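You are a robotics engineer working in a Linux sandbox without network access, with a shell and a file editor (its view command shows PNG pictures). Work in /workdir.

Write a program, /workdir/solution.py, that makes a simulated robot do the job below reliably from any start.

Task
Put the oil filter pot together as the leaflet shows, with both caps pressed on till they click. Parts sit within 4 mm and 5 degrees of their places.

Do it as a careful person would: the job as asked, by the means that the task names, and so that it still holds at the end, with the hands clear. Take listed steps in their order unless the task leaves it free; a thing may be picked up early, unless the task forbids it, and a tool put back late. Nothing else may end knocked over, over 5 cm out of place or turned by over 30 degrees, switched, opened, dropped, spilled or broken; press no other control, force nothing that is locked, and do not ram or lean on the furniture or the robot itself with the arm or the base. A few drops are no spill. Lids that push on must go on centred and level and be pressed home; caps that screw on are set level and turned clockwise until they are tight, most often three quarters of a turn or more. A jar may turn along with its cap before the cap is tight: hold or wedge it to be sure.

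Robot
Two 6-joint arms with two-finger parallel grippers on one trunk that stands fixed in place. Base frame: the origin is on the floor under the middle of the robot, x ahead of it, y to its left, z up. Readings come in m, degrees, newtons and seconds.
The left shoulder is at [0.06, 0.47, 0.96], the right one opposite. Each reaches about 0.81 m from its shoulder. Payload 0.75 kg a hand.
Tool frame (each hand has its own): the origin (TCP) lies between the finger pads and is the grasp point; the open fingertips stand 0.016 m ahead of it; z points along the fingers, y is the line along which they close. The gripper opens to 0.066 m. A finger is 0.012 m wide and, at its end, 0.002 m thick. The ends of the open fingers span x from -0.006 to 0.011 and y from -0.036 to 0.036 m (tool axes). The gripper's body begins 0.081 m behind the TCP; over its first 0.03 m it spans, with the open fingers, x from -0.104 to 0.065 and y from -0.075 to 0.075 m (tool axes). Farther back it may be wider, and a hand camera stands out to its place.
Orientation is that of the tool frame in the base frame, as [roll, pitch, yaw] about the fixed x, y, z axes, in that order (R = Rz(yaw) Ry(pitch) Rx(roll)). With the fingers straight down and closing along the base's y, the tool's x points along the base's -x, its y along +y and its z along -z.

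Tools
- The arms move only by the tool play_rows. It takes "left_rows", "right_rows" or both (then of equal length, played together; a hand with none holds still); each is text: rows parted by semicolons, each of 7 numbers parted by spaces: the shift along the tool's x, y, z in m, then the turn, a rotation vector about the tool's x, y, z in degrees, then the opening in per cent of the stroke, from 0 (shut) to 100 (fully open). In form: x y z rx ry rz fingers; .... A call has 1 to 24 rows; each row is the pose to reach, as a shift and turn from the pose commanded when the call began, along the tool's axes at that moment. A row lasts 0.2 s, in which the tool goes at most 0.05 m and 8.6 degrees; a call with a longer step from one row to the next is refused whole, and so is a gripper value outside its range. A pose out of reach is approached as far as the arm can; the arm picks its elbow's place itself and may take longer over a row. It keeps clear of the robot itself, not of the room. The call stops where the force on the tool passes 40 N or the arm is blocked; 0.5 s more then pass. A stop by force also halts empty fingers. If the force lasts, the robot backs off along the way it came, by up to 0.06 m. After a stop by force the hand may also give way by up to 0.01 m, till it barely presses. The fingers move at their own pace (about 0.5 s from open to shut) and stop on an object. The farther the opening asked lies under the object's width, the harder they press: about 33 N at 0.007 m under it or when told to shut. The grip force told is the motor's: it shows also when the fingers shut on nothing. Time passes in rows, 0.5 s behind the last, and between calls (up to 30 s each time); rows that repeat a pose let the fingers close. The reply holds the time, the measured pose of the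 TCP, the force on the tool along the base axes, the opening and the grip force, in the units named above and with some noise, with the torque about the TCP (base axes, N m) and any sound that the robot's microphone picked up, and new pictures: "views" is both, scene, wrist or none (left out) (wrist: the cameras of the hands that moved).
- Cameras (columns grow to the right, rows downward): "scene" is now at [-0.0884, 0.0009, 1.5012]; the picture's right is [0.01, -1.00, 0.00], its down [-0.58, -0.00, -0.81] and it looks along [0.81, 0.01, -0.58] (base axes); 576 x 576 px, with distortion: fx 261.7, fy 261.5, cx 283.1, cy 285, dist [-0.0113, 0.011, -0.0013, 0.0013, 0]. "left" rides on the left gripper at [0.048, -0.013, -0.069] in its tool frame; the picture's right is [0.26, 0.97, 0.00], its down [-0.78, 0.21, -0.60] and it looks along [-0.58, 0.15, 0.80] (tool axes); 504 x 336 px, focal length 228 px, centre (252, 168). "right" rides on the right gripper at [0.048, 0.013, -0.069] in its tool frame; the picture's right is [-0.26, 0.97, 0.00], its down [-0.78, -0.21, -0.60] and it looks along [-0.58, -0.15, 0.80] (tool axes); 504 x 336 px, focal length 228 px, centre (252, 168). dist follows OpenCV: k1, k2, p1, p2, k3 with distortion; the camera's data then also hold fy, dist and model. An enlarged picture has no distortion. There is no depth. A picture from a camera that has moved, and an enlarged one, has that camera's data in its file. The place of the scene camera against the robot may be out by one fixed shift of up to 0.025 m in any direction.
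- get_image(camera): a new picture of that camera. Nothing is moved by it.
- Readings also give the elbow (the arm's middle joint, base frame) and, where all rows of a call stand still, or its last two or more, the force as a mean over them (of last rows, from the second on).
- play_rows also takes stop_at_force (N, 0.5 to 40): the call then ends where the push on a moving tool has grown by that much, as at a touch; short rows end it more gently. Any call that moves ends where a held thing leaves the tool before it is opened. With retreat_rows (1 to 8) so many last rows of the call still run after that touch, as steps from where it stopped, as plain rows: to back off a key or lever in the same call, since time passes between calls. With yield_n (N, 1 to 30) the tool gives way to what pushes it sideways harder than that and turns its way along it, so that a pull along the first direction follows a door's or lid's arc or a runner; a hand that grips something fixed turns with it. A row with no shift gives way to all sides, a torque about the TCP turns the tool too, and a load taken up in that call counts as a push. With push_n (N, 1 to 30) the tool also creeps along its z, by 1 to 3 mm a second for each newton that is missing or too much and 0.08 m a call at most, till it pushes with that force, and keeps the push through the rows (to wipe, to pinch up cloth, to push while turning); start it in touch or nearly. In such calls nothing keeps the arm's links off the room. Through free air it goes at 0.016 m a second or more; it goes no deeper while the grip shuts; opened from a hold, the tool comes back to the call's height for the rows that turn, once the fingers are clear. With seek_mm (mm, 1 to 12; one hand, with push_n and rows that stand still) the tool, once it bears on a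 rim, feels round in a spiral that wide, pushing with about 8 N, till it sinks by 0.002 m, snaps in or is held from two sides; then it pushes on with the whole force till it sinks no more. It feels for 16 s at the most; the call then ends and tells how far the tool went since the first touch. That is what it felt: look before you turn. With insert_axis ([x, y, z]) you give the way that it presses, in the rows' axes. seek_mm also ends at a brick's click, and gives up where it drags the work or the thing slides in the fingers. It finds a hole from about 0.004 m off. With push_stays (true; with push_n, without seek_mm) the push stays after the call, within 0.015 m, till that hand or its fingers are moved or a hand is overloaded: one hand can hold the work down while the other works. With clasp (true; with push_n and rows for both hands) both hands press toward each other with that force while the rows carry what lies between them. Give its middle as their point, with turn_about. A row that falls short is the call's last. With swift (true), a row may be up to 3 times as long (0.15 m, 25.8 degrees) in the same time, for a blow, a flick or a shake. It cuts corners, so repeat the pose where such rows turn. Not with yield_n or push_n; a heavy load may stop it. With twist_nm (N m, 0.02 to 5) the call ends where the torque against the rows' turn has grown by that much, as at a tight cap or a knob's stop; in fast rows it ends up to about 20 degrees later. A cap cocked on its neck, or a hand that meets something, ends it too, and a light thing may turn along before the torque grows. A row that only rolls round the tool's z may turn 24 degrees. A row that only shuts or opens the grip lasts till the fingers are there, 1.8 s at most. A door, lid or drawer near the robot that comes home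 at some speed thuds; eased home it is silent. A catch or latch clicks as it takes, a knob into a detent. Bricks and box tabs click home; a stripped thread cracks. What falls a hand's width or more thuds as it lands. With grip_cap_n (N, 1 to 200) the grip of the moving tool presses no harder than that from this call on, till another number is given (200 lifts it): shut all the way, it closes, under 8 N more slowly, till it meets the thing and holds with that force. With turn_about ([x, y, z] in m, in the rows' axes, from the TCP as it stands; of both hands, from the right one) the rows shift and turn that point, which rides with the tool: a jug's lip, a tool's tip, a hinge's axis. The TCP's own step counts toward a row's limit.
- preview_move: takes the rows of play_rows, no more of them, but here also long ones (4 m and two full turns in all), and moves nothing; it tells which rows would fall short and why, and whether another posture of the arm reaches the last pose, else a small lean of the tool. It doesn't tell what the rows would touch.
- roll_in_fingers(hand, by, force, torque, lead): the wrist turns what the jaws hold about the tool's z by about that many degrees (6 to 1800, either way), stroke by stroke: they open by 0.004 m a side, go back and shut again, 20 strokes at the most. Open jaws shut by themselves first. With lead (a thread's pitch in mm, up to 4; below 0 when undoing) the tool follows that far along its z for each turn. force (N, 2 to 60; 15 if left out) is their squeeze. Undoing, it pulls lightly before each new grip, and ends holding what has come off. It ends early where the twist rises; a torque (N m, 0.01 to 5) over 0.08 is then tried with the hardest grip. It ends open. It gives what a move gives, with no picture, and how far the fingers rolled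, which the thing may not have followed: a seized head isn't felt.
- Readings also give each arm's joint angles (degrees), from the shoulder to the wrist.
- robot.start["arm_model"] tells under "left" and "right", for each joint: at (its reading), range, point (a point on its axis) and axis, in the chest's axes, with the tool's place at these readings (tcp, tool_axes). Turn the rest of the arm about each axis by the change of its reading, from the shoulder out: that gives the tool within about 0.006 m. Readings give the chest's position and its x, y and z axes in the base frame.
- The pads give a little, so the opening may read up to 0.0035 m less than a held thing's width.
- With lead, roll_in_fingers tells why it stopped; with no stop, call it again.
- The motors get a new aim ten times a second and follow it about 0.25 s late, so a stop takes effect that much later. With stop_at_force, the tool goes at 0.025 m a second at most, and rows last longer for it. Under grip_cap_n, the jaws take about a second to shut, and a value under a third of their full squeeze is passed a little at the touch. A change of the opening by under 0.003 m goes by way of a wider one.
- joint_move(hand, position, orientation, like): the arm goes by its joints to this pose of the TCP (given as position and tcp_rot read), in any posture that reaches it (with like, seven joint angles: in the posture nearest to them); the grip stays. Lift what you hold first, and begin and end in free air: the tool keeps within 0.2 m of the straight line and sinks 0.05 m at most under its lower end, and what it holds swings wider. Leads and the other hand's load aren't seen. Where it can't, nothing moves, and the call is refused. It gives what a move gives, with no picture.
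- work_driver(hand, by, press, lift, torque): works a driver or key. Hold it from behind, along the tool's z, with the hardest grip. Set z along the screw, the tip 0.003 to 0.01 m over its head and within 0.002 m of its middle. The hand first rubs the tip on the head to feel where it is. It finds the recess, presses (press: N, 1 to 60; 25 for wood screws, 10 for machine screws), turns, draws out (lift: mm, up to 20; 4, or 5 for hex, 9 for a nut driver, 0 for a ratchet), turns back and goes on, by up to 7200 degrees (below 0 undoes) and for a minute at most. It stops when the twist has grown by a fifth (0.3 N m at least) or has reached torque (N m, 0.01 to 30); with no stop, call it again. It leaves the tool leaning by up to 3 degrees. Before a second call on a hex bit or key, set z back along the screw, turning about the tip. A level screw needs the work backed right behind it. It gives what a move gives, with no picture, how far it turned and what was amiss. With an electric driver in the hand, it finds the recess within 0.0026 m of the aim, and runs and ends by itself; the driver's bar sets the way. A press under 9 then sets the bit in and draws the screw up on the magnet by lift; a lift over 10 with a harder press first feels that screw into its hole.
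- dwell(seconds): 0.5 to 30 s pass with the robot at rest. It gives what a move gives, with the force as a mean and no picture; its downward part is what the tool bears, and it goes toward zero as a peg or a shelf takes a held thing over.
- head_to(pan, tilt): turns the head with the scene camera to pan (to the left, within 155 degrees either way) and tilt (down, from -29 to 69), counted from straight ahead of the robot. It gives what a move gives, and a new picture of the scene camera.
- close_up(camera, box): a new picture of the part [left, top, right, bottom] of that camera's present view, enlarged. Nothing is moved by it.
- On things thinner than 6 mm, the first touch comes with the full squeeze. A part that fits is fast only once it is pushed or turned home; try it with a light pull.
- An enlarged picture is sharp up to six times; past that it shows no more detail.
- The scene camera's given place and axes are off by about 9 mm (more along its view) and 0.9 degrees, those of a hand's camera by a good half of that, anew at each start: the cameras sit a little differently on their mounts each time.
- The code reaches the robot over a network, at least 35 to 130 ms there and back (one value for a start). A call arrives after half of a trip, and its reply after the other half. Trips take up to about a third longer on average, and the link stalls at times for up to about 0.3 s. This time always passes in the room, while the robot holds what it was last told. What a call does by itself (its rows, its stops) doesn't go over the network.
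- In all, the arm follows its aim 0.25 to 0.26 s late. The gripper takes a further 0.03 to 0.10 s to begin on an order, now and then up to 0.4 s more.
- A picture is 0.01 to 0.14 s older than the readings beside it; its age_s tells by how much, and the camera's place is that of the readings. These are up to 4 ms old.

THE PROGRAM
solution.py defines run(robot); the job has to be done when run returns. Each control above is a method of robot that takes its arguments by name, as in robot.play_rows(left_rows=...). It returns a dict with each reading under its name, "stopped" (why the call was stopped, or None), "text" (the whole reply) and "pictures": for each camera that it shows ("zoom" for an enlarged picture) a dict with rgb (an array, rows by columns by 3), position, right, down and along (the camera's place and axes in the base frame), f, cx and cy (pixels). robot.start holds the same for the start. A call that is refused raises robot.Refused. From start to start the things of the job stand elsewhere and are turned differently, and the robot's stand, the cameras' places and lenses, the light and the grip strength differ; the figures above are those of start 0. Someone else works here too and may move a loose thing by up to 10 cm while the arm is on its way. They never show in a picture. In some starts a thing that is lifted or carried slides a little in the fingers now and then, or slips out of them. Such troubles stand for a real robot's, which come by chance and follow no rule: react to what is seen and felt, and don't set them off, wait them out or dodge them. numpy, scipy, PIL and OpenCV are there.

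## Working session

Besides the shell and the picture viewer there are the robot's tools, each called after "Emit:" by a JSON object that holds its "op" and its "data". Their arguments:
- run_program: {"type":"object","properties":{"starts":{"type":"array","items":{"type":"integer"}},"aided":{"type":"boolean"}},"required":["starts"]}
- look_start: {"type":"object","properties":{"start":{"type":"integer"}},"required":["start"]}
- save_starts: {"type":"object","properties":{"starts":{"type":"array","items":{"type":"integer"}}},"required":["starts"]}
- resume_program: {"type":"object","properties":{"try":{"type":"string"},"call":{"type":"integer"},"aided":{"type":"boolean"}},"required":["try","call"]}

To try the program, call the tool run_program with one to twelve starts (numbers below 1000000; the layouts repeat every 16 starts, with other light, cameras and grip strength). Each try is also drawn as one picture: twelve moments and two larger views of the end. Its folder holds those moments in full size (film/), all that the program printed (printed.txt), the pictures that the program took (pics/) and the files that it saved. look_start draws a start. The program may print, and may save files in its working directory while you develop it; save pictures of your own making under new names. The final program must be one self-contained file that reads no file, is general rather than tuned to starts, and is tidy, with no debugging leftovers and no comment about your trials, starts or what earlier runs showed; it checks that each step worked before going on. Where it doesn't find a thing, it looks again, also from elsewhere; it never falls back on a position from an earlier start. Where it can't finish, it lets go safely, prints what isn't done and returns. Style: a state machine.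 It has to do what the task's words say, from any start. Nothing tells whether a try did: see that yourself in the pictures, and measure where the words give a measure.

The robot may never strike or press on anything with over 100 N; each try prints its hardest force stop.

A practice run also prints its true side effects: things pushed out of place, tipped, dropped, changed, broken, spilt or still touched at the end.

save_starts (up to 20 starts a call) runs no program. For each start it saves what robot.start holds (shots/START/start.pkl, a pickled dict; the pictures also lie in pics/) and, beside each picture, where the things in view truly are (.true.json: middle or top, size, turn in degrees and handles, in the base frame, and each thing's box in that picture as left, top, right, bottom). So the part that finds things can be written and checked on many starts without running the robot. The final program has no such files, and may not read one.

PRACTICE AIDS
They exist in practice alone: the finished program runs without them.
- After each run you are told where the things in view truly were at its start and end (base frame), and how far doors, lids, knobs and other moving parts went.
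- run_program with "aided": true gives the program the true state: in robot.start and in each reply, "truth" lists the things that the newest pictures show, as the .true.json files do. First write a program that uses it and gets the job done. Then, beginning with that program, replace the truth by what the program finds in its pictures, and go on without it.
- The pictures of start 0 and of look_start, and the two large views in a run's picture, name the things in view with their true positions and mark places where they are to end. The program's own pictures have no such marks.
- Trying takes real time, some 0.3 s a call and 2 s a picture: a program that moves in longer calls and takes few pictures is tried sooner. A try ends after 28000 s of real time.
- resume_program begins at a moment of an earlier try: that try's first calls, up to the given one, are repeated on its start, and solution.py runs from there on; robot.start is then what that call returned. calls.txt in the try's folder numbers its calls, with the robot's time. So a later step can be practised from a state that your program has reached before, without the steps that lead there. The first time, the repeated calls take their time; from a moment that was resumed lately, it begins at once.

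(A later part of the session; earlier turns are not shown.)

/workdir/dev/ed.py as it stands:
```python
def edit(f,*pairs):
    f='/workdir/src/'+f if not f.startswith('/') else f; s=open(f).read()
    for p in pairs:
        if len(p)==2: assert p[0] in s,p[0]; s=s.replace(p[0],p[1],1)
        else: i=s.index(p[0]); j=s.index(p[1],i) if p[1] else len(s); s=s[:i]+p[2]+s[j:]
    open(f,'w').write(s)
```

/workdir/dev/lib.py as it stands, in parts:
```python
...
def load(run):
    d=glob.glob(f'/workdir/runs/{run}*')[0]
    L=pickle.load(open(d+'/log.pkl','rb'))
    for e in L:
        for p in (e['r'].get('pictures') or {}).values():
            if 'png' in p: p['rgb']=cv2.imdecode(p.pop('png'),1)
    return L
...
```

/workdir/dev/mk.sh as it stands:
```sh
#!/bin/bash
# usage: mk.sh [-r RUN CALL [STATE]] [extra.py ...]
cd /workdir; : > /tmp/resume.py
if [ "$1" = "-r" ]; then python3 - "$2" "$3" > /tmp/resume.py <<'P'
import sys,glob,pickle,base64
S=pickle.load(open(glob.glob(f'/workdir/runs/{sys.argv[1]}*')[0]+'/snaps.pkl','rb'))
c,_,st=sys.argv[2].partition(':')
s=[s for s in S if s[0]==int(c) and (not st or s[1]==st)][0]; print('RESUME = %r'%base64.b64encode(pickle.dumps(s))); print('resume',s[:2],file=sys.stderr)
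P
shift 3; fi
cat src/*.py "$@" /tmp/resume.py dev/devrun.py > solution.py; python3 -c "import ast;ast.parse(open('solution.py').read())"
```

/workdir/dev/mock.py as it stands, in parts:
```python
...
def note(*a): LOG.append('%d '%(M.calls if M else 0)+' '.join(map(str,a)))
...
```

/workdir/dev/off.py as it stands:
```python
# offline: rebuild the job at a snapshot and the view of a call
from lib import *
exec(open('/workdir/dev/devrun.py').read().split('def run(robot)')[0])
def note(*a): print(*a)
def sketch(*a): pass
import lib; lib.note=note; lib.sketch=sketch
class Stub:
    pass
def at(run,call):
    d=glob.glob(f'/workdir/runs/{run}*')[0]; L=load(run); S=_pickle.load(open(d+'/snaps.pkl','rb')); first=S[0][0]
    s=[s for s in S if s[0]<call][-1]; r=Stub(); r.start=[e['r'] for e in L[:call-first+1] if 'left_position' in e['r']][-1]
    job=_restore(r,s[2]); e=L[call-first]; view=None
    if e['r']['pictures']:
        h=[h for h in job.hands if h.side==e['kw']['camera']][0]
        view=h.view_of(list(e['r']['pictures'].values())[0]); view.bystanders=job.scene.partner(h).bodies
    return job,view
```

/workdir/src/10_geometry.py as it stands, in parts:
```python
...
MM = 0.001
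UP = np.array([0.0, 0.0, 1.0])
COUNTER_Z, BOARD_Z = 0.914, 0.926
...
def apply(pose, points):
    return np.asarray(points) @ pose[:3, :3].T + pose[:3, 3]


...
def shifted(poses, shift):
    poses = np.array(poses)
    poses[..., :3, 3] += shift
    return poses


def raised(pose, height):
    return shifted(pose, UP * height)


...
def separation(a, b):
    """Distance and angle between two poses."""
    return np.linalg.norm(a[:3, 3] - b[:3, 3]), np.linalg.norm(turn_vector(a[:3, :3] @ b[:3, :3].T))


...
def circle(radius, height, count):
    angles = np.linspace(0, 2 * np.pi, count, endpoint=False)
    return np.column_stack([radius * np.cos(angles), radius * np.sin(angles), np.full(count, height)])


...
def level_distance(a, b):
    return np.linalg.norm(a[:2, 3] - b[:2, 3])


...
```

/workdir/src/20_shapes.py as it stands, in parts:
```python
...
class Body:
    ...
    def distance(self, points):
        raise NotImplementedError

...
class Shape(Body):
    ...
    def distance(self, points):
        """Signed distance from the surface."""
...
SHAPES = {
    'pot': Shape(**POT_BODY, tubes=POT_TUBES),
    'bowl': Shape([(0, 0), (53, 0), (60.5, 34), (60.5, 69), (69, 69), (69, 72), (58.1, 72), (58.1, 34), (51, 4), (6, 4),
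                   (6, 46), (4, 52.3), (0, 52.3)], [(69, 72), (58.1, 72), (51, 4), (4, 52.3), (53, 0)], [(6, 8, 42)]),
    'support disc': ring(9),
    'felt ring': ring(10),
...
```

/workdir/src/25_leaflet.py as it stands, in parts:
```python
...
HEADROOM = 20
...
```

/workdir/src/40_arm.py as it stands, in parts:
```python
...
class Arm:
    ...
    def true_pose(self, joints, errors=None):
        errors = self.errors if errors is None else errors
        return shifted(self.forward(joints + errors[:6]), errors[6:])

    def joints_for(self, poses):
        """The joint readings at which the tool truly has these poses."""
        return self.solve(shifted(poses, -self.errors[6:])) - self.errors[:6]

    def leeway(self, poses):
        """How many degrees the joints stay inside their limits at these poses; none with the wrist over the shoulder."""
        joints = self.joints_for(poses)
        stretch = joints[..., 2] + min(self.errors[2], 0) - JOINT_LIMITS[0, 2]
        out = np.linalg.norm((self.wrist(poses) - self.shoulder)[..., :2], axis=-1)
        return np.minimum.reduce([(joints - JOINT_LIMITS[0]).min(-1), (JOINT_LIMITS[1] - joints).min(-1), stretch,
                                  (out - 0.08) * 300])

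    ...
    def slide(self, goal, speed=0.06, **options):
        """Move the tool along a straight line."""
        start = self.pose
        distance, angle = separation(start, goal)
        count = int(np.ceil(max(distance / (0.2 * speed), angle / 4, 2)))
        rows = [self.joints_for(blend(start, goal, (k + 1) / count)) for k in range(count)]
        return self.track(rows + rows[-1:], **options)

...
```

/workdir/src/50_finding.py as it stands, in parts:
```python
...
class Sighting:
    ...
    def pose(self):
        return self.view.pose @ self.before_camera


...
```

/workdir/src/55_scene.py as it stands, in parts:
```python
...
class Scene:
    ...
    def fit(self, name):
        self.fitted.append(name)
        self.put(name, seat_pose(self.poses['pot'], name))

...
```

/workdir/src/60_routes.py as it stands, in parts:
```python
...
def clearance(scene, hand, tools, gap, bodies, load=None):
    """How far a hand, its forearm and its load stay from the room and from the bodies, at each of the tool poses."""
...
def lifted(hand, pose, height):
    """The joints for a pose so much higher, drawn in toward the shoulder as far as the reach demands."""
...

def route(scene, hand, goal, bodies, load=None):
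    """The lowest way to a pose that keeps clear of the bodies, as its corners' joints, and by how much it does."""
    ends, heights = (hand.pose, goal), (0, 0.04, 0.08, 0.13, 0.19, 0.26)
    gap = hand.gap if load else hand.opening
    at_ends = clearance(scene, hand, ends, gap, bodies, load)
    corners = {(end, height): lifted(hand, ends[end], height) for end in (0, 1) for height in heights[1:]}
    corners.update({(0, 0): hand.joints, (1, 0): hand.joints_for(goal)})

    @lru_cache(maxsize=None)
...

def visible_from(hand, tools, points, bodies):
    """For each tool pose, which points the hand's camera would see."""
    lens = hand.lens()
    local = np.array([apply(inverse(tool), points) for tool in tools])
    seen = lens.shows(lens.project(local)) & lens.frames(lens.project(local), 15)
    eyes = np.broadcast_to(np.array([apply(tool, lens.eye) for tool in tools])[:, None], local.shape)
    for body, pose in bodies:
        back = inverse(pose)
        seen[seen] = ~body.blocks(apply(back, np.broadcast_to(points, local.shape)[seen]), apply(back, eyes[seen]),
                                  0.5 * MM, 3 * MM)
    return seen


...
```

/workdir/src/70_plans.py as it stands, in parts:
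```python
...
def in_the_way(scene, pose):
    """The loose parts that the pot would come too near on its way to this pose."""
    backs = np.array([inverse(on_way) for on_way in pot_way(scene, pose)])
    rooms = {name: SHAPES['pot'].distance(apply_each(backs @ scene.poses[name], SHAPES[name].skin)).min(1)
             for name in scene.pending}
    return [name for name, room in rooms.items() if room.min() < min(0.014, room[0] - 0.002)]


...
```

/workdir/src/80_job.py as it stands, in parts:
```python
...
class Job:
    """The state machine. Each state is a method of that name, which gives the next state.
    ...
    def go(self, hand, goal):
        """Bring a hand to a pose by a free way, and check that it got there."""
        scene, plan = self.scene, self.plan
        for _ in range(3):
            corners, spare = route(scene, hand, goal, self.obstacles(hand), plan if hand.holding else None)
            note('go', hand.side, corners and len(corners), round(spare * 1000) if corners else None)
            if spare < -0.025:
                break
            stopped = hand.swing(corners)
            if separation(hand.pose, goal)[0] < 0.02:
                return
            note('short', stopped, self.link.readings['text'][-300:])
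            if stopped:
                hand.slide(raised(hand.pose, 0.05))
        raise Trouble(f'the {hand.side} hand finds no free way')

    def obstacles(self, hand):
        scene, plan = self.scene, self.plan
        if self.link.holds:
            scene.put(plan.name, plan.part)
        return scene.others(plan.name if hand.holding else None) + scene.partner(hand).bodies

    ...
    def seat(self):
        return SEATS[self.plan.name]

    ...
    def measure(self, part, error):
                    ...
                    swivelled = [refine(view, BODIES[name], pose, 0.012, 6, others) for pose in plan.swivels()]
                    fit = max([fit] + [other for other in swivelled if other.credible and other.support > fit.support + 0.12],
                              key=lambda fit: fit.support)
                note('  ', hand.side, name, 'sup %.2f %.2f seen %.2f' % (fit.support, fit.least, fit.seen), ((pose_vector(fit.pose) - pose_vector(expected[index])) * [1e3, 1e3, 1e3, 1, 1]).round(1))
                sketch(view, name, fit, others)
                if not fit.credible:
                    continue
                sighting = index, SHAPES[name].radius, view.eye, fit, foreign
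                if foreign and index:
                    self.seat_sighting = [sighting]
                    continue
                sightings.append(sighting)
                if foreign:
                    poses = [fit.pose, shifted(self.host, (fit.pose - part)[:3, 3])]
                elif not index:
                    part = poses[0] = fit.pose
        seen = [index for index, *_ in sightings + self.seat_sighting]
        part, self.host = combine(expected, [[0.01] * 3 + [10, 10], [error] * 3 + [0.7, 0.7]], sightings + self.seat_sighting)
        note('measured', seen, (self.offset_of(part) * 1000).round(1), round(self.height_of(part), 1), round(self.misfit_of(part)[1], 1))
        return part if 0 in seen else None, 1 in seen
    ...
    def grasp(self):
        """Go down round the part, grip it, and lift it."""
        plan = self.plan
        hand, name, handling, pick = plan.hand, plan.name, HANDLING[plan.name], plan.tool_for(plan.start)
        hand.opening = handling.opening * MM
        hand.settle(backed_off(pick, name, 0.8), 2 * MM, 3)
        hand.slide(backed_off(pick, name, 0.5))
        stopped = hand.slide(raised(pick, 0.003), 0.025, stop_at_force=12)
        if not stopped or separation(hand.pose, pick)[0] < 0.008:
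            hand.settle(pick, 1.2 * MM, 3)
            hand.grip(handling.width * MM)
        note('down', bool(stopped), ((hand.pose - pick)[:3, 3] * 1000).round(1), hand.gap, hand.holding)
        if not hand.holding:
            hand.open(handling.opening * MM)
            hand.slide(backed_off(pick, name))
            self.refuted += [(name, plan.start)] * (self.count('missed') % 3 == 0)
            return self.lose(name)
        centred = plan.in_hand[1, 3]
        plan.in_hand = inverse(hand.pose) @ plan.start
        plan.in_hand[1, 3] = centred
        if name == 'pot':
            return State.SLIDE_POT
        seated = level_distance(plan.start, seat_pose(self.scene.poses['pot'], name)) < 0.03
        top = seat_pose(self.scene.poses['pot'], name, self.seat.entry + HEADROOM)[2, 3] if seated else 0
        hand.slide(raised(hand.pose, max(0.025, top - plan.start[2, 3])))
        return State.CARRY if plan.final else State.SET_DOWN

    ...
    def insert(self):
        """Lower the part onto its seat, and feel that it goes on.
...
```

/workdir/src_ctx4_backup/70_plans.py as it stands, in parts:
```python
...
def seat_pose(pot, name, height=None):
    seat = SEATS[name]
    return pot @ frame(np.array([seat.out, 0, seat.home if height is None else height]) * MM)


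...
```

View /tmp/a.png

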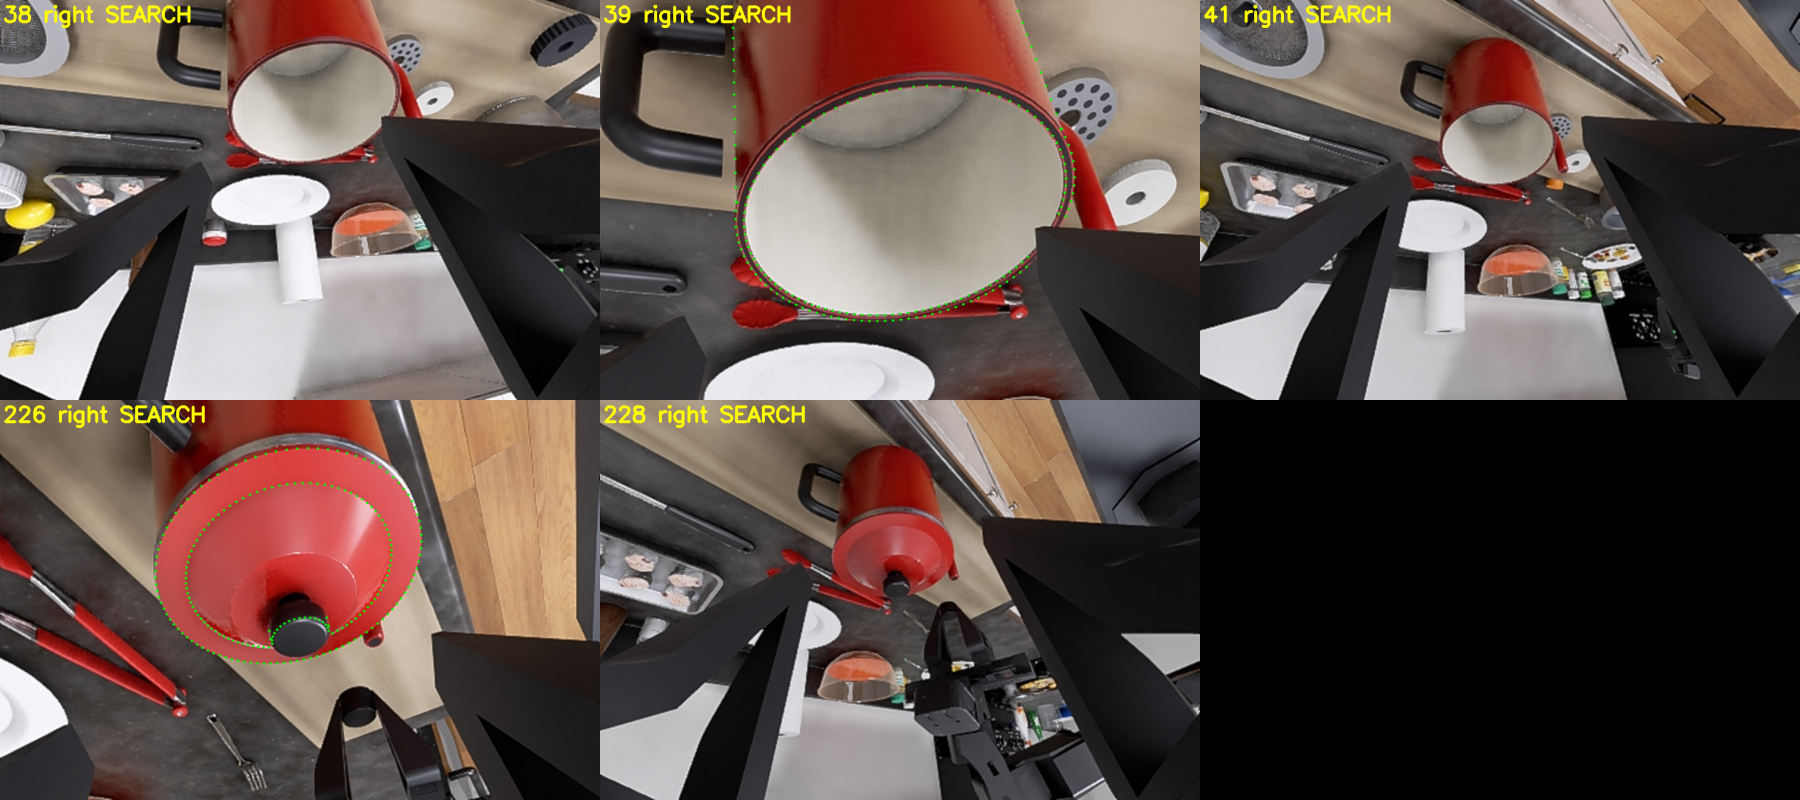

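```bash
cd /workdir/dev && export OMP_NUM_THREADS=1 OPENBLAS_NUM_THREADS=1; awk '$1>=41 && $1<=150' ../runs/027_start8/notes.txt | cut -c1-130 | grep  "PLAN\| go \|down\|bowl sup\|pot sup\|insert\|push" | head -70; cat tr.py | head -20
```

```text
41 PLAN bowl left True 5.4 lean 30 [418.  17. 983.]
41 go left 1 11
49 down False [-0.8 -0.6 -1.4] 0.0109 True
50 go left 2 7
52    left bowl sup 0.76 0.62 seen 0.28 [ 1.  -0.3  0.2 -0.1 -0.1]
52    left pot sup 0.00 0.00 seen 0.00 [0. 0. 0. 0. 0.]
53    right bowl sup 0.75 0.68 seen 0.72 [ 2.7 -1.7 -1.5  0.6 -0.4]
53    right pot sup 0.74 0.64 seen 0.61 [ 0.  -1.5  1.  -0.2 -0.6]
56    left bowl sup 0.72 0.67 seen 0.28 [-0.2 -0.3 -0.1 -0.1 -0. ]
56    left pot sup 0.00 0.00 seen 0.00 [0. 0. 0. 0. 0.]
57    right bowl sup 0.79 0.68 seen 0.74 [ 0.1 -1.7 -1.   0.6 -0.1]
57    right pot sup 0.65 0.50 seen 0.58 [ 2.8  0.1 -3.4  0.4 -0.1]
58 inserted True 85.7 56.5 [-2.5, 2.9, -4.0] [ 0.1 -0.7  0. ] False
59 inserted False 56.3 56.5 [3.7, -3.9, 1.1] [-0. -1.  0.] False
63    left bowl sup 0.86 0.76 seen 0.44 [-2.2  2.5  0.4  0.1  0.2]
63    left pot sup 0.00 0.00 seen 0.00 [0. 0. 0. 0. 0.]
64    right bowl sup 0.83 0.80 seen 0.80 [ 0.6  1.6 -1.5  0.8  0.3]
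64    right pot sup 0.82 0.71 seen 0.25 [ 0.1 -0.1 -1.5  0.2  0.6]
64 PLAN support disc left True 5.1 lean 25 [ 416.   16. 1026.]
64 go left 3 8
72 down False [-2.   0.6 -0.3] 0.0512 True
73 go left 2 -18
75    left bowl sup 0.79 0.62 seen 0.30 [-11.6  -2.8   1.   -0.3   0.3]
78    left bowl sup 0.82 0.78 seen 0.37 [ 0.5 -0.1 -0.4 -0.   0.1]
79 inserted False 97.2 98.0 [5.8, -6.0, 2.0] [ 0.7  0.2 -0. ] False
83    left bowl sup 0.81 0.66 seen 0.57 [-0.5 -0.1  0.1 -0.1 -0.1]
83 PLAN felt ring left True 4.8 lean 25 [ 404.   13. 1026.]
83 go left 3 2
90 down False [ 0.2 -1.2 -0.3] 0.0528 True
91 go left 3 3
93    left bowl sup 0.77 0.54 seen 0.30 [ 0.2  0.4  1.  -0.4  0.2]
96    left bowl sup 0.87 0.84 seen 0.38 [ 0.8 -0.3  0.1 -0.   0.2]
97 inserted False 97.0 97.4 [6.1, -7.4, 1.2] [ 0.4  0.2 -0. ] False
101    left bowl sup 0.80 0.65 seen 0.57 [-0.5  0.7 -0.2  0.   0. ]
101 PLAN cartridge left True 5.0 lean 25 [ 404.   14. 1024.]
101 go left 3 2
108 down False [0.9 0.3 2.5] 0.0521 True
109 go left 3 -1
112    left bowl sup 0.81 0.61 seen 0.27 [ 0.2 -0.5  0.8 -0.3  0.5]
115    left bowl sup 0.90 0.83 seen 0.38 [ 0.3  0.3 -0.   0.  -0. ]
116 inserted False 95.1 95.8 [7.1, -7.5, 3.1] [ 0.4  1.1 -0. ] False
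120    left bowl sup 0.86 0.79 seen 0.46 [-0.3 -0.1  0.1 -0.1 -0.1]
120 PLAN clamp cap left True 4.0 lean 35 [ 404.   13. 1025.]
120 go left 3 1
126 down False [-1.1 -0.6  2.7] 0.033 True
127 go left 3 3
130    left bowl sup 0.86 0.77 seen 0.35 [ 0.4  0.2  1.5 -0.2  0.3]
133    left bowl sup 0.90 0.87 seen 0.36 [ 0.2 -0.1 -0.1 -0.1  0.1]
134 inserted False 99.4 94 [5.8, -4.7, 3.8] [-0.3 -1.1  0. ] False
135 push 9 99.0 [4.1, -1.6, 9.1] [-0.5 -0.8  0. ] False
136 push 12 97.9 [2.7, 0.1, 13.0] [-0.5 -0.5  0. ] True
141    left bowl sup 0.90 0.86 seen 0.41 [-0.8  0.6 -0.2  0.   0. ]
141 PLAN strainer right True 3.0 lean 30 [ 403.   14. 1042.]
141 go right 1 8
148 down False [ 0.7 -0.1 -1.2] 0.0125 True
149 go left 2 3
# tr.py RUN FROM TO: commanded vs measured joints
from off import *
d=glob.glob(f'/workdir/runs/{sys.argv[1]}*')[0]; L=load(sys.argv[1]); first=pickle.load(open(d+'/snaps.pkl','rb'))[0][0]
for c in range(int(sys.argv[2]),int(sys.argv[3])+1):
    e=L[c-first]; r=e['r']
    if e['name']!='play_rows': continue
    s='left' if 'left_rows' in e['kw'] else 'right'; rows=e['kw'][s+'_rows'].split(';')
    print(c,e['tag'],s,len(rows),{k:v for k,v in e['kw'].items() if 'rows' not in k},'last',np.array(rows[-1].split(),float).round(3))
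    print('    ',r[s+'_position'],r[s+'_tcp_rot'],np.delete(r[s+'_joint angles'],2),'F',r[s+'_ft_force'],r[s+'_finger_gap'],r['stopped'],r.get('heard'),[(k,r[k]) for k in r if 'short' in k or 'reach' in k])
```

```bash
cd /workdir/dev && export OMP_NUM_THREADS=1 OPENBLAS_NUM_THREADS=1; grep " go .* -[0-9]" ../runs/02[1-7]*/notes.txt | sed 's/..\/runs\///; s/\/notes.txt//' | tr '\n' ';'; echo; grep -h " go .* -[0-9]" /tmp/mock*.txt | awk '{print $NF}' | sort -n | uniq -c | tr '\n' ';'; cat > ro.py <<'E'
from off import *
import off
run,call=sys.argv[1],int(sys.argv[2])
job,_=at(run,call+1); S=job.scene; plan=job.plan; hand=plan.hand
L=load(run); job.link.readings=[e['r'] for e in L[:call+1] if 'left_position' in e['r']][-1]
class Stop(Exception): pass
def go(self,hand,goal):
    bodies=self.obstacles(hand); load=self.plan if hand.holding else None
    names=[n for n in S.poses if not(load and n==plan.name)]+['partner','forearm']
    corners,spare=route(S,hand,goal,bodies,load); print('spare',spare,len(corners))
    gap=hand.gap if load else hand.opening
    for a,b in zip([hand.joints]+corners,corners):
        for q in np.linspace(a,b,9):
            T=hand.true_pose(q); r=[clearance(S,hand,[T],gap,[bd],load)[0] for bd in bodies]; r0=[clearance(S,hand,[T],gap,[bd],None)[0] for bd in bodies]
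            print((T[:3,3]*1e3).round(),q.round(),'lee %.0f'%hand.leeway(T),names[np.argmin(r)],round(min(r)*1e3),'noload',round(min(r0)*1e3))
        print()
    raise Stop
Job.go=go
print({n:(p[:3,3]*1e3).round().tolist() for n,p in S.poses.items()})
try: getattr(job,L[call+1]['tag'].lower())()
except Stop: pass
E
python3 ro.py 027_start8 73
```

```text
021_start1:64 go left 2 -3;021_start1:72 go left 3 -9;021_start1:226 go right 3 -3;022_start0:153 go left 2 -1;022_start0:160 go left 2 -3;022_start0:220 go left 3 -1;023_start13:438 go left 3 -1;023_start13:447 go left 3 -3;025_start15:91 go left 2 -12;025_start15:141 go left 3 -9;025_start15:150 go left 3 -9;025_start15:219 go left 3 -3;025_start2:107 go left 3 -9;025_start2:114 go left 2 -10;026_start6:187 go left 2 -10;027_start12:126 go right 2 -2;027_start23:227 go left 2 -1;027_start8:73 go left 2 -18;027_start8:109 go left 3 -1;
      1 -19;      1 -15;      2 -13;      1 -12;      1 -11;      5 -10;      2 -9;      2 -8;      1 -7;      2 -6;      2 -5;      8 -4;      7 -3;      7 -2;      6 -1;{'strainer': [458.0, -249.0, 926.0], 'pot': [416.0, 16.0, 928.0], 'bowl': [416.0, 16.0, 983.0], 'lid': [461.0, -421.0, 926.0], 'support disc': [434.0, 144.0, 928.0], 'felt ring': [479.0, 235.0, 927.0], 'cartridge': [370.0, 324.0, 923.0], 'clamp cap': [552.0, 247.0, 925.0], 'spout cap': [517.0, 128.0, 925.0]}
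spare -0.01784016434938277 2
[434. 148. 967.] [ 31.  27.  72.  26.  80. -94.] lee 41 pot 12 noload 19
[431. 135. 998.] [ 33.  26.  68.  25.  83. -85.] lee 37 pot -2 noload 15
[ 426.  124. 1029.] [ 35.  25.  64.  23.  85. -75.] lee 32 pot 14 noload 14
[ 418.  114. 1060.] [ 37.  24.  59.  21.  88. -66.] lee 28 bowl 4 noload 19
[ 409.  106. 1092.] [ 39.  23.  55.  19.  90. -57.] lee 23 bowl 16 noload 25
[ 397.  101. 1123.] [ 41.  22.  50.  17.  93. -48.] lee 19 strainer 40 noload 40
[ 384.   97. 1155.] [ 43.  20.  46.  15.  95. -39.] lee 15 partner 35 noload 35
[ 369.   96. 1186.] [ 45.  19.  42.  13.  98. -30.] lee 10 partner 27 noload 27
[ 353.   97. 1216.] [ 47.  18.  37.  11. 100. -21.] lee 6 partner 29 noload 29

[ 353.   97. 1216.] [ 47.  18.  37.  11. 100. -21.] lee 6 partner 29 noload 29
[ 362.   86. 1201.] [ 47.  20.  38.  11.  98. -21.] lee 7 partner 23 noload 23
[ 371.   75. 1186.] [ 48.  21.  39.  11.  95. -21.] lee 7 partner 23 noload 23
[ 379.   64. 1171.] [ 48.  23.  39.  11.  93. -22.] lee 8 partner 24 noload 24
[ 387.   54. 1155.] [ 48.  25.  40.  11.  91. -22.] lee 9 partner 26 noload 26
[ 395.   45. 1138.] [ 48.  26.  41.  11.  88. -22.] lee 9 partner 27 noload 27
[ 402.   35. 1121.] [ 48.  28.  41.  11.  86. -23.] lee 10 partner 32 noload 32
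[ 409.   27. 1104.] [ 48.  30.  42.  11.  84. -23.] lee 11 bowl 37 noload 39
[ 415.   19. 1086.] [ 48.  31.  43.  11.  81. -23.] lee 11 bowl 32 noload 32
```

```bash
cd /workdir/dev && export OMP_NUM_THREADS=1 OPENBLAS_NUM_THREADS=1; cat > ro2.py <<'E'
from off import *
run,call=sys.argv[1],int(sys.argv[2])
job,_=at(run,call+1); S=job.scene; plan=job.plan; hand=plan.hand
L=load(run); job.link.readings=[e['r'] for e in L[:call+1] if 'left_position' in e['r']][-1]
class Stop(Exception): pass
def go(self,hand,goal):
    bodies=self.obstacles(hand); load=self.plan if hand.holding else None
    names=[n for n in S.poses if not(load and n==plan.name)]+['partner','forearm']
    gap=hand.gap if load else hand.opening
    print(hand.side,(hand.pose[:3,3]*1e3).round(),(goal[:3,3]*1e3).round(),'lee',hand.leeway(goal).round())
    H=(0,.04,.08,.13,.19,.26)
    A=[hand.joints]+[lifted(hand,hand.pose,h) for h in H[1:]]; B=[hand.joints_for(goal)]+[lifted(hand,goal,h) for h in H[1:]]
    def seg(a,b):
        if a is None or b is None: return 'None'
        T=[hand.true_pose(q) for q in np.linspace(a,b,20)]; r=[clearance(S,hand,T,gap,[bd],load).min() for bd in bodies]
        return '%5s%3.0f'%(names[np.argmin(r)][:5],min(r)*1e3)
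    print('up  ',[seg(A[0],a) for a in A],[a is not None and (hand.true_pose(a)[:3,3]*1e3).round().tolist() for a in A]); print('down',[seg(B[0],b) for b in B])
    for a in A: print([seg(a,b) for b in B])
    raise Stop
Job.go=go
try: getattr(job,L[call+1]['tag'].lower())()
except Stop: pass
E
for x in "027_start8 73" "025_start15 91" "025_start15 141" "025_start2 114" "026_start6 187"; do echo $x; python3 ro2.py $x; done
```

```text
027_start8 73
left [434. 148. 967.] [ 415.   19. 1086.] lee 11.0
up   ['  pot 12', '  pot -7', '  pot -7', '  pot -6', '  pot -4', '  pot -5'] [[434.0, 148.0, 967.0], [434.0, 148.0, 1007.0], [434.0, 148.0, 1047.0], [434.0, 148.0, 1097.0], [411.0, 167.0, 1157.0], [351.0, 219.0, 1227.0]]
down [' bowl 32', 'partn 27', 'partn 21', 'partn 18', 'partn 21', 'None']
['  pot -5', '  pot -6', '  pot -3', '  pot -7', '  pot -4', 'None']
['  pot -7', '  pot -6', '  pot -6', '  pot -6', '  pot -6', 'None']
['  pot -6', '  pot -6', '  pot -6', '  pot -6', '  pot -6', 'None']
[' bowl 12', ' bowl 27', 'partn 22', 'partn 26', '  pot 33', 'None']
[' bowl 23', 'partn 27', 'partn 22', 'partn 29', 'strai 40', 'None']
[' bowl 28', 'partn 27', 'partn 22', 'partn 29', 'strai 40', 'None']
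025_start15 91
left [438. 345. 967.] [ 411.  204. 1085.] lee 16.0
up   ['  pot 19', '  pot  5', '  pot  5', '  pot  5', '  pot  6', 'None'] [[438.0, 345.0, 967.0], [438.0, 345.0, 1007.0], [438.0, 345.0, 1047.0], [438.0, 345.0, 1097.0], [438.0, 345.0, 1157.0], False]
down [' bowl 31', ' bowl 31', ' bowl 31', 'None', 'None', 'None']
['  pot -6', '  pot -7', '  pot -7', 'None', 'None', 'None']
['  pot -6', '  pot -5', '  pot -3', 'None', 'None', 'None']
['  pot -4', '  pot -3', '  pot -2', 'None', 'None', 'None']
[' bowl 15', ' bowl 35', '  pot 36', 'None', 'None', 'None']
[' bowl 25', 'strai 40', 'strai 40', 'None', 'None', 'None']
['None', 'None', 'None', 'None', 'None', 'None']
025_start15 141
left [ 411.  206. 1078.] [563. 103. 978.] lee 15.0
up   [' bowl 23', ' bowl 23', ' bowl 23', ' bowl 22', 'None', 'None'] [[411.0, 206.0, 1078.0], [411.0, 206.0, 1118.0], [403.0, 212.0, 1158.0], [307.0, 284.0, 1208.0], False, False]
down ['  pot 14', ' bowl 11', ' bowl  6', ' bowl  4', ' bowl  4', ' bowl  4']
['  pot -6', ' bowl -2', ' bowl -1', ' bowl 12', ' bowl 20', ' bowl 23']
['  pot -5', ' bowl -1', ' bowl  5', ' bowl 32', 'strai 40', 'strai 40']
[' bowl -3', ' bowl  8', ' bowl 18', 'strai 40', 'strai 40', 'strai 40']
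[' bowl -4', ' bowl 10', ' bowl 26', 'strai 40', 'strai 40', 'strai 40']
['None', 'None', 'None', 'None', 'None', 'None']
['None', 'None', 'None', 'None', 'None', 'None']
025_start2 114
left [507. 115. 962.] [ 406.   73. 1088.] lee 18.0
up   [' bowl  4', ' bowl  4', ' bowl  4', ' bowl  4', ' bowl  4', ' bowl  4'] [[507.0, 115.0, 962.0], [507.0, 115.0, 1002.0], [492.0, 127.0, 1042.0], [476.0, 140.0, 1092.0], [437.0, 171.0, 1152.0], [390.0, 208.0, 1222.0]]
down [' bowl 35', ' bowl 35', ' bowl 35', ' bowl 35', ' bowl 35', 'None']
['  pot -2', '  pot -2', '  pot -2', '  pot -2', '  pot -2', 'None']
['  pot -2', '  pot -2', '  pot -2', '  pot -1', ' bowl -1', 'None']
['  pot -2', ' bowl -2', '  pot -1', ' bowl -1', ' bowl  1', 'None']
[' bowl 12', ' bowl 20', ' bowl 22', ' bowl 22', ' bowl 22', 'None']
[' bowl 32', 'strai 40', 'strai 40', 'strai 40', 'strai 40', 'None']
[' bowl 35', 'strai 40', 'strai 40', 'strai 40', 'strai 40', 'None']
026_start6 187
left [ 417.  -51. 1003.] [ 449.  142. 1144.] lee 24.0
up   ['  pot 14', '  pot 10', '  pot  9', '  pot  9', '  pot  9', '  pot  9'] [[417.0, -51.0, 1003.0], [411.0, -42.0, 1043.0], [400.0, -26.0, 1083.0], [383.0, -1.0, 1133.0], [354.0, 40.0, 1193.0], [309.0, 106.0, 1263.0]]
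down ['strai 24', 'strai 24', 'strai 24', 'strai 24', 'None', 'None']
['clamp -7', '  pot -5', '  pot -5', '  pot -4', 'None', 'None']
['strai -5', '  pot -5', '  pot -4', '  pot -2', 'None', 'None']
['strai -4', 'strai -2', 'strai -2', 'strai  1', 'None', 'None']
['strai 10', 'strai 26', 'strai 30', 'strai 30', 'None', 'None']
['strai 24', 'strai 40', 'strai 40', 'strai 40', 'None', 'None']
['strai 24', 'strai 40', 'strai 40', 'strai 40', 'None', 'None']
```

```bash
cd /workdir/dev && export OMP_NUM_THREADS=1 OPENBLAS_NUM_THREADS=1; cat > /tmp/e3.py <<'E'
import sys; sys.path.insert(0,'/workdir/dev')
from ed import edit
edit('60_routes.py',
("def route(scene", "def visible_from", '''def sidestep(scene, hand, pose, bodies, load=None):
    """A pose itself if there is room to rise from it, else the one beside it that has the most."""
    shifts = np.vstack([np.zeros(3), circle(0.02, 0, 12), circle(0.04, 0, 12)])
    shifts = shifts[(hand.leeway(np.array([shifted(pose, shift) for shift in shifts])) > 1) | ~shifts.any(1)]
    steps = [(0.5, 0)] + [(1, height) for height in np.arange(0, 0.14, 0.015)]
    tools = [shifted(pose, share * shift + UP * height) for shift in shifts for share, height in steps]
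    rooms = clearance(scene, hand, tools, hand.gap if load else hand.opening, bodies, load).reshape(len(shifts), -1).min(1)
    return shifted(pose, shifts[(np.minimum(rooms, 0.012) - 0.1 * np.linalg.norm(shifts, axis=1)).argmax()])


def route(scene, hand, goal, bodies, load=None):
    """The lowest way to a pose that keeps clear of the bodies, as its corners' joints, and by how much it does.

    It rises from the one end, goes across and sinks to the other; if need be, with a step aside at the ends.
    """
    ends, heights = [hand.pose, goal], (0, 0.04, 0.08, 0.13, 0.19, 0.26)
    gap = hand.gap if load else hand.opening
    at_ends = clearance(scene, hand, ends, gap, bodies, load)

    @lru_cache(maxsize=None)
    def corner(end, aside, height):
        if height:
            return lifted(hand, hand.true_pose(corner(end, aside, 0)), height)
        return hand.joints_for(sidestep(scene, hand, ends[end], bodies, load) if aside else ends[end])

    @lru_cache(maxsize=None)
    def spare(first, second):
        a, b = corner(*first), corner(*second)
        if a is None or b is None:
            return -np.inf
        tools = [hand.true_pose(joints) for joints in np.linspace(a, b, int(np.abs(a - b).max() / 3) + 5)]
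        from_ends = np.array([[separation(tool, end)[0] for end in ends] for tool in tools])
        rooms = clearance(scene, hand, tools, gap, bodies, load)
        wanted = np.minimum((at_ends + 0.2 * from_ends).min(1), 0.022) - 0.003
        return (rooms - wanted + 3 * np.minimum(rooms - np.minimum(wanted, 0.004), 0)).min()

    best, most = None, -np.inf
    for aside, (up, down) in product((0, 1), sorted(product(heights, heights), key=lambda pair: sum(pair) + max(pair))):
        way = list(dict.fromkeys([(0, 0, 0), (0, aside, 0), (0, aside, up), (1, aside, down), (1, aside, 0), (1, 0, 0)]))
        least = min(map(spare, way, way[1:]))
        if least > most + 0.001:
            best, most = [corner(*place) for place in way[1:]], least
        if most >= -0.001:
            break
    return best, most


'''))
edit('80_job.py',
("            if spare < -0.025:", "            if spare < -0.04:"),
("""        top = seat_pose(self.scene.poses['pot'], name, self.seat.entry + HEADROOM)[2, 3] if seated else 0
        hand.slide(raised(hand.pose, max(0.025, top - plan.start[2, 3])))
""", """        if seated:
            hand.slide(raised(hand.pose, seat_pose(self.scene.poses['pot'], name, self.seat.entry + HEADROOM)[2, 3] - plan.start[2, 3]))
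        else:
            aside = sidestep(self.scene, hand, raised(hand.pose, 0.008), self.obstacles(hand), plan)
            if level_distance(aside, hand.pose) > 0.01:
                note('SIDESTEP', ((aside - hand.pose)[:3, 3] * 1000).round())
                hand.slide(raised(hand.pose, 0.008))
                hand.slide(aside)
            hand.slide(raised(aside, 0.017))
"""),
("""                if foreign and index:
                    self.seat_sighting = [sighting]
""", """                if foreign and index:
                    if fit.score > 0.35 or not self.seat_sighting:
                        self.seat_sighting = [sighting]
"""))
edit('70_plans.py',
('''    """The loose parts that the pot would come too near on its way to this pose."""''',
 '''    """The loose parts that the pot would come too near on its way to this pose, or that it would overhang there."""'''),
("""    return [name for name, room in rooms.items() if room.min() < min(0.014, room[0] - 0.002)]
""", """    above = {name: SHAPES['pot'].distance(apply(backs[-1] @ raised(scene.poses[name], 0.05), SHAPES[name].skin)).min()
             for name in scene.pending}
    return [name for name, room in rooms.items() if room.min() < min(0.014, room[0] - 0.002) or above[name] < 0.008]
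"""))
E
python3 /tmp/e3.py; ./mk.sh; for x in "027_start8 73" "025_start15 91" "025_start15 141" "025_start2 114" "026_start6 187" "021 72"; do echo $x; python3 ro.py $x | awk '/^spare/{print} /noload/{if(m==""||$(NF-2)<m)m=$(NF-2)} END{print "min",m}'; done; sed -n 1,60p mock.py
```

```text
027_start8 73
spare -0.0065148301944136615 5
min 12
025_start15 91
spare -0.0007619398236274715 5
min 19
025_start15 141
spare -0.010479023371172368 3
min 7
025_start2 114
spare 0.002999999999999935 5
min 4
026_start6 187
spare -0.010017965599894523 2
min 9
021 72
spare -0.009056597627699375 3
min 10
# a toy world for trying the state machine offline
from cover import *
import json
START=load('008_start9')[0]['r']
class Mock:
    class Refused(Exception): pass
    def __init__(s,k,seed=0,troubles=()):
        s.rng=np.random.default_rng(seed); s.T=layout(k); s.board=s.T.pop('board'); s.troubles=dict(troubles)
        if 'clamp cap' not in s.T: s.T['clamp cap']=frame((*(s.T['pot'][:2,3]+(.1,.02)),COUNTER_Z))
        s.start=START; s.link=Link(s); s.arms={h:Hand(s.link,h) for h in('left','right')}
        s.q={h:a.joints for h,a in s.arms.items()}; s.cmd={h:a.reading for h,a in s.arms.items()}; s.gap={h:STROKE for h in s.arms}
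        s.held={}; s.seated=[]; s.time=0; s.calls=0; s.pics=0; s.worst=(1,None); s.state=None; s.snapped=set(); s.carried=0
        s.scene=Scene(list(s.arms.values())); s.scene.board=s.board; s.scene.poses=s.T
    def pose(s,h): return s.arms[h].forward(s.q[h])
    def floor(s,n,P):
        if n in SEATS and level_distance(P,seat_pose(s.T['pot'],n))<.012:
            return s.T['pot'][2,3]+(SEATS[n].home if level_distance(P,seat_pose(s.T['pot'],n))<SEATS[n].play*MM else SEATS[n].entry)*MM
        return BOARD_Z if (np.abs(apply(inverse(s.board),P[:3,3])[:2])<BOARD_HALF).all() else COUNTER_Z
    def let_go(s,h,scatter=0):
        n,_=s.held.pop(h); P=s.T[n]; z=s.floor(n,P)
        if n in SEATS and abs(z-s.T['pot'][2,3]-SEATS[n].home*MM)<1e-6: s.T[n]=seat_pose(s.T['pot'],n); s.seated.append(n)
        else:
            if P[2,3]-z>.006: note('   MOCK fell',n,round((P[2,3]-z)*1000))
            s.T[n]=frame((*P[:2,3],z),about_z(bearing(P[:,0])))
            if scatter: s.displace(n,scatter)
    def displace(s,n,d):
        for _ in range(2000):
            P=shifted(s.T[n],heading(s.rng.uniform(0,360))*s.rng.uniform(.3*d,d)); d+=.0001; P=frame((*P[:2,3],BOARD_Z),about_z(bearing(P[:,0])))
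            if (np.abs(apply(inverse(s.board),P[:3,3])[:2])<BOARD_HALF-.5*SHAPES[n].radius).all() and all(np.linalg.norm(apply(p,sh.skin)[:,None,:2]-apply(P,SHAPES[n].skin)[:,:2],axis=2).min()>.01 and level_distance(p,P)>.06 for o,p in s.T.items() for sh in [SHAPES[o]] if o!=n and o not in s.seated and o not in [x[0] for x in s.held.values()]): break
        note('   MOCK moved',n,((P-s.T[n])[:3,3]*1000).round()); s.T[n]=P
        for o in s.seated: s.T[o]=seat_pose(s.T['pot'],o)
    def play_rows(s,left_rows=None,right_rows=None,stop_at_force=None,push_n=None,insert_axis=None):
        h='left' if left_rows else 'right'; a=s.arms[h]; rows=np.array([r.split() for r in (left_rows or right_rows).split(';')],float)
        assert len(rows)<=24; base=s.cmd[h]; last=np.eye(4); stopped=None; heard=None; s.calls+=1; s.time+=.5
        steps=[frame(r[:3],turn(r[3:6])) for r in rows]
        for p,q in zip([np.eye(4)]+steps,steps):
            d,ang=separation(p,q)
            if d>.05 or ang>8.6: raise s.Refused('step %.3f %.1f'%(d,ang))
        for r,st in zip(rows,steps):
            s.time+=.2; s.cmd[h]=base@st; want=a.solve(s.cmd[h]); old=s.q[h]
            if (want<JOINT_LIMITS[0]-[3,3,20,3,4,3]).any() or (want>JOINT_LIMITS[1]+3).any(): note('   MOCK limit',want.round())
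            band=DEAD_BAND*s.rng.uniform(.8,1.3,6); s.q[h]=np.clip(old,want-band,want+band); tool=s.pose(h)
            if h in s.held:
                n,ih=s.held[h]; P=tool@ih; low=s.floor(n,P)-P[2,3]
                if low>0 and P[2,3]<s.T[n][2,3]+1e-4:
                    tool=raised(tool,low); s.q[h]=a.solve(tool); P=tool@ih
                    if stop_at_force and low>.003: stopped='force'; s.cmd[h]=raised(s.cmd[h],low-.002)
                s.carried+=np.linalg.norm((P-s.T[n])[:3,3]); s.T[n]=P
                if push_n and push_n>=12 and n in CAPS and n not in s.snapped and level_distance(P,seat_pose(s.T['pot'],n))<SEATS[n].play*MM: heard='snap'; s.snapped.add(n)
                if s.troubles.get(n)=='slide' and s.carried>.08: del s.troubles[n]; s.held[h]=(n,frame((0,0,.005),about_y(12))@ih); note('   MOCK slide')
                if s.troubles.get(n)=='slip' and s.carried>.08: del s.troubles[n]; s.let_go(h,.04); s.gap[h]=0; stopped='left the tool'
            elif not s.held:
                for n in list(s.troubles):
                    if s.troubles[n]=='move' and s.state=='APPROACH' and np.linalg.norm(tool[:3,3]-s.T[n][:3,3])<.16 and s.job.plan.name==n: del s.troubles[n]; s.displace(n,.1)
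            if s.troubles.get('pot')=='move2' and s.state=='CARRY' and len(s.seated)==s.troubles.get('after',0): del s.troubles['pot']; s.displace('pot',.08)
            o=r[6]/100*STROKE
            if h in s.held and o>s.gap[h]: s.let_go(h); s.gap[h]=o
            elif h not in s.held and o<1e-6 and s.gap[h]>0:
                s.gap[h]=0
                for n,P in s.T.items():
```

```bash
cd /workdir/dev && export OMP_NUM_THREADS=1 OPENBLAS_NUM_THREADS=1; python3 - <<'E'
from ed import edit
edit('80_job.py',("""        seated = level_distance(plan.start, seat_pose(self.scene.poses['pot'], name)) < 0.03
        if seated:
            hand.slide(raised(hand.pose, seat_pose(self.scene.poses['pot'], name, self.seat.entry + HEADROOM)[2, 3] - plan.start[2, 3]))
""","""        above = (plan.start[2, 3] - BOARD_Z) / MM
        if above > 30:
            hand.slide(raised(hand.pose, max(self.seat.entry + HEADROOM - above, 10) * MM))
"""))
E
./mk.sh; sed -n 60,140p mock.py | cut -c1-240; (timeout 560 python3 mock.py 0 2 4 6 8 10 12 14 > /tmp/m0.txt 2>&1 & timeout 560 python3 mock.py 1 3 5 7 9 11 13 15 > /tmp/m1.txt 2>&1; wait); cat /tmp/m0.txt /tmp/m1.txt | cut -c1-260
```

```text
                for n,P in s.T.items():
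                    p=apply(inverse(P),apply(tool,(PINCH_X,0,.012))); H=HANDLING[n]
                    if abs(np.hypot(*p[:2])-abs(H.offsets[0])*MM)<.012 and H.tips[0]*MM-.002<p[2]<H.top*MM+.004 and n not in s.seated[:-1]:
                        ih=inverse(tool)@P; ih[1,3]=np.sign(ih[1,3])*abs(H.offsets[0])*MM; s.held[h]=(n,ih); s.gap[h]=(H.width-1)*MM; s.carried=0
                        if n in s.seated: s.seated.remove(n)
            elif h not in s.held: s.gap[h]=o
            s.check(h,tool)
            if stopped: break
        R=dict(stopped=stopped,text='')
        for k,a in s.arms.items(): R.update({k+'_position':s.pose(k)[:3,3],k+'_joint angles':np.insert(s.q[k],2,0),k+'_finger_gap':s.gap[k],k+'_ft_force':[0,0,0]})
        if heard: R['heard']=heard
        s.link.readings=R; return R
    def check(s,h,tool):
        if s.state=='CALIBRATE': return
        n=s.held[h][0] if h in s.held else None; other='left' if h=='right' else 'right'
        near=s.state in('GRASP','RELEASE','SET_DOWN','INSERT','PRESS','INSPECT','RECOVER','ALIGN')
        skip=[n]+([s.job.plan.name] if near else [])
        B=[(SHAPES[o],p) for o,p in s.T.items() if o not in skip]+[(hand_shape(round(s.gap[other]/MM)),s.pose(other))]
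        load=Plan(n,None,s.held[h][1],None,None,0,0) if n and s.state=='CARRY' else None
        c=clearance(s.scene,s.arms[h],[tool],s.gap[h],B,load)[0]
        if c<s.worst[0]: s.worst=(c,s.state,s.job.plan and s.job.plan.name,s.calls)
        if c<0: note('   MOCK touch',round(c*1000,1),s.state)
class LightView(Lens):
    def coarse(s,*a): return s
M=None
def look(hand,points=None):
    M.pics+=1; M.time+=.3; v=LightView(Hand.FOCAL,Hand.PICTURE/2,Hand.PICTURE,hand.pose@hand.mount); v.hand=hand; v.bystanders=[]
    for p in finger_pieces(hand.gap): v.hide(apply(hand.pose,p))
    return v
Hand.look=look; Hand.close_up=lambda h,b:look(h); Hand.find_fingers=lambda *a:True
def truth(n): return seat_pose(M.T['pot'],'spout cap',0) if n=='spout' else M.T[n]
def seen_fit(view,n,noise=.0004):
    P=truth(n); others=[(BODIES[o] if n=='spout' else SHAPES[o],p) for o,p in M.T.items() if o!=n and not (n in M.seated+['pot'] and 0)]+view.bystanders
    pts,_,seen=visible_outline(view,BODIES[n],others)(P)
    if len(pts)<12 or np.linalg.norm(P[:3,3]-view.eye)>(SIGHT if noise>.0005 else .75): return Fit(P)
    return Fit(shifted(P,M.rng.normal(0,noise,3)),.85,seen,np.diag([1e-7]*3+[.2]*3),.7)
def refine(view,shape,expected,error,tilt,others):
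    n=next(k for k,v in BODIES.items() if v is shape); f=seen_fit(view,n)
    if np.abs((f.pose-expected)[:3,3]).max()>error+.002 or angle_between(f.pose[:3,2],expected[:3,2])>2.5*tilt+3: return Fit(expected)
    f.pose=frame(f.pose[:3,3],turn_onto(expected[:3,2],f.pose[:3,2])@expected[:3,:3]); return f
def recognise(s,view,n,around=None,radius=None):
    list(s.resting_places(n,.02,around,radius)); f=seen_fit(view,n,.001)
    if n in M.seated and n not in s.fitted: return []
    f.pose=frame(f.pose[:3,3],turn_onto(UP,f.pose[:3,2]))
    return [f] if f.seen>.45 and (around is None or np.linalg.norm((f.pose[:3,3]-around)[:2])<radius) else []
Scene.recognise=recognise; Scene.looks_like=lambda *a:True; Scene.learn_colours=lambda *a:None
def find_large(s,V): s.poses={n:shifted(M.T[n],M.rng.normal(0,.0012,3)*[1,1,0]) for n in LARGE}
def find_spout(s,V,h=0): s.put('pot',frame(s.place('pot'),about_z(bearing(M.T['pot'][:,0])+M.rng.normal(0,1))))
def find_board(s,V): s.board=M.board
Scene.find_large,Scene.find_spout,Scene.find_board=find_large,find_spout,find_board
LOG=[]
def note(*a): LOG.append('%d '%(M.calls if M else 0)+' '.join(map(str,a)))
import lib; lib.refine=refine; lib.note=note
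def trial(k,seed=0,troubles=()):
    global M
    LOG.clear(); M=Mock(k,seed,troubles); job=M.job=Job(M); st=State.CALIBRATE; t0=time.time(); import io,contextlib,traceback; out=io.StringIO()
    try:
      with contextlib.redirect_stdout(out):
        while st is not State.DONE: M.state=st.name; note('==',st.name,'%.0f'%(time.time()-t0)); st=job.step(st)
    except Exception: note(traceback.format_exc()); out.write('EXC '+traceback.format_exc()[-400:])
    open('/tmp/mock%d_%d.txt'%(k,seed),'w').write('\n'.join(LOG)+'\n')
    print(k,seed,dict(troubles),'OK' if M.seated==list(SEATS) else 'FAIL '+out.getvalue(),'sim %.0fs calls %d pics %d cpu %.0f'%(M.time,M.calls,M.pics,time.time()-t0),'worst %.1f'%(M.worst[0]*1000),M.worst[1:],'searches',sum('== SEARCH' in 
if __name__=='__main__':
    for a in sys.argv[1:]:
        k,_,seed=a.partition(':'); seed=int(seed or 0); tr={}
        if seed:
            r=np.random.default_rng(seed*100+int(k)); tr={str(n):str(r.choice(['move','slip','slide'])) for n in r.choice(list(SEATS),3,replace=False)}
            if seed%2==0: tr.update(pot='move2',after=int(r.integers(0,8)))
        trial(int(k),seed,tr)
0 0 {} OK sim 416s calls 210 pics 67 cpu 99 worst 2.0 ('RELEASE', 'cartridge', 111) searches 1
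2 0 {} OK sim 295s calls 147 pics 59 cpu 16 worst 3.5 ('RELEASE', 'felt ring', 53) searches 0
4 0 {} OK sim 381s calls 194 pics 65 cpu 38 worst 4.1 ('PRESS', 'spout cap', 188) searches 1
6 0 {} OK sim 293s calls 153 pics 58 cpu 10 worst 1.3 ('CARRY', 'strainer', 97) searches 0
8 0 {} OK sim 288s calls 145 pics 61 cpu 25 worst 3.2 ('RELEASE', 'clamp cap', 94) searches 1
10 0 {} OK sim 337s calls 164 pics 64 cpu 42 worst 1.1 ('GRASP', 'spout cap', 144) searches 1
12 0 {} OK sim 283s calls 142 pics 63 cpu 8 worst 3.1 ('RELEASE', 'support disc', 42) searches 0
14 0 {} OK sim 292s calls 146 pics 63 cpu 17 worst 3.3 ('RELEASE', 'support disc', 49) searches 1
1 0 {} OK sim 305s calls 149 pics 63 cpu 22 worst 2.0 ('INSERT', 'clamp cap', 90) searches 1
3 0 {} OK sim 299s calls 147 pics 60 cpu 19 worst -7.5 ('GRASP', 'strainer', 87) searches 0
5 0 {} OK sim 309s calls 151 pics 61 cpu 24 worst 2.0 ('RELEASE', 'support disc', 53) searches 1
7 0 {} OK sim 322s calls 155 pics 67 cpu 27 worst 3.9 ('RELEASE', 'support disc', 49) searches 1
9 0 {} OK sim 362s calls 176 pics 66 cpu 33 worst 4.0 ('RELEASE', 'cartridge', 87) searches 1
11 0 {} OK sim 319s calls 158 pics 59 cpu 12 worst 4.3 ('RELEASE', 'felt ring', 54) searches 0
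13 0 {} OK sim 436s calls 229 pics 72 cpu 51 worst 1.0 ('RELEASE', 'cartridge', 120) searches 1
15 0 {} OK sim 360s calls 179 pics 67 cpu 36 worst 4.1 ('GRASP', 'cartridge', 83) searches 1
```

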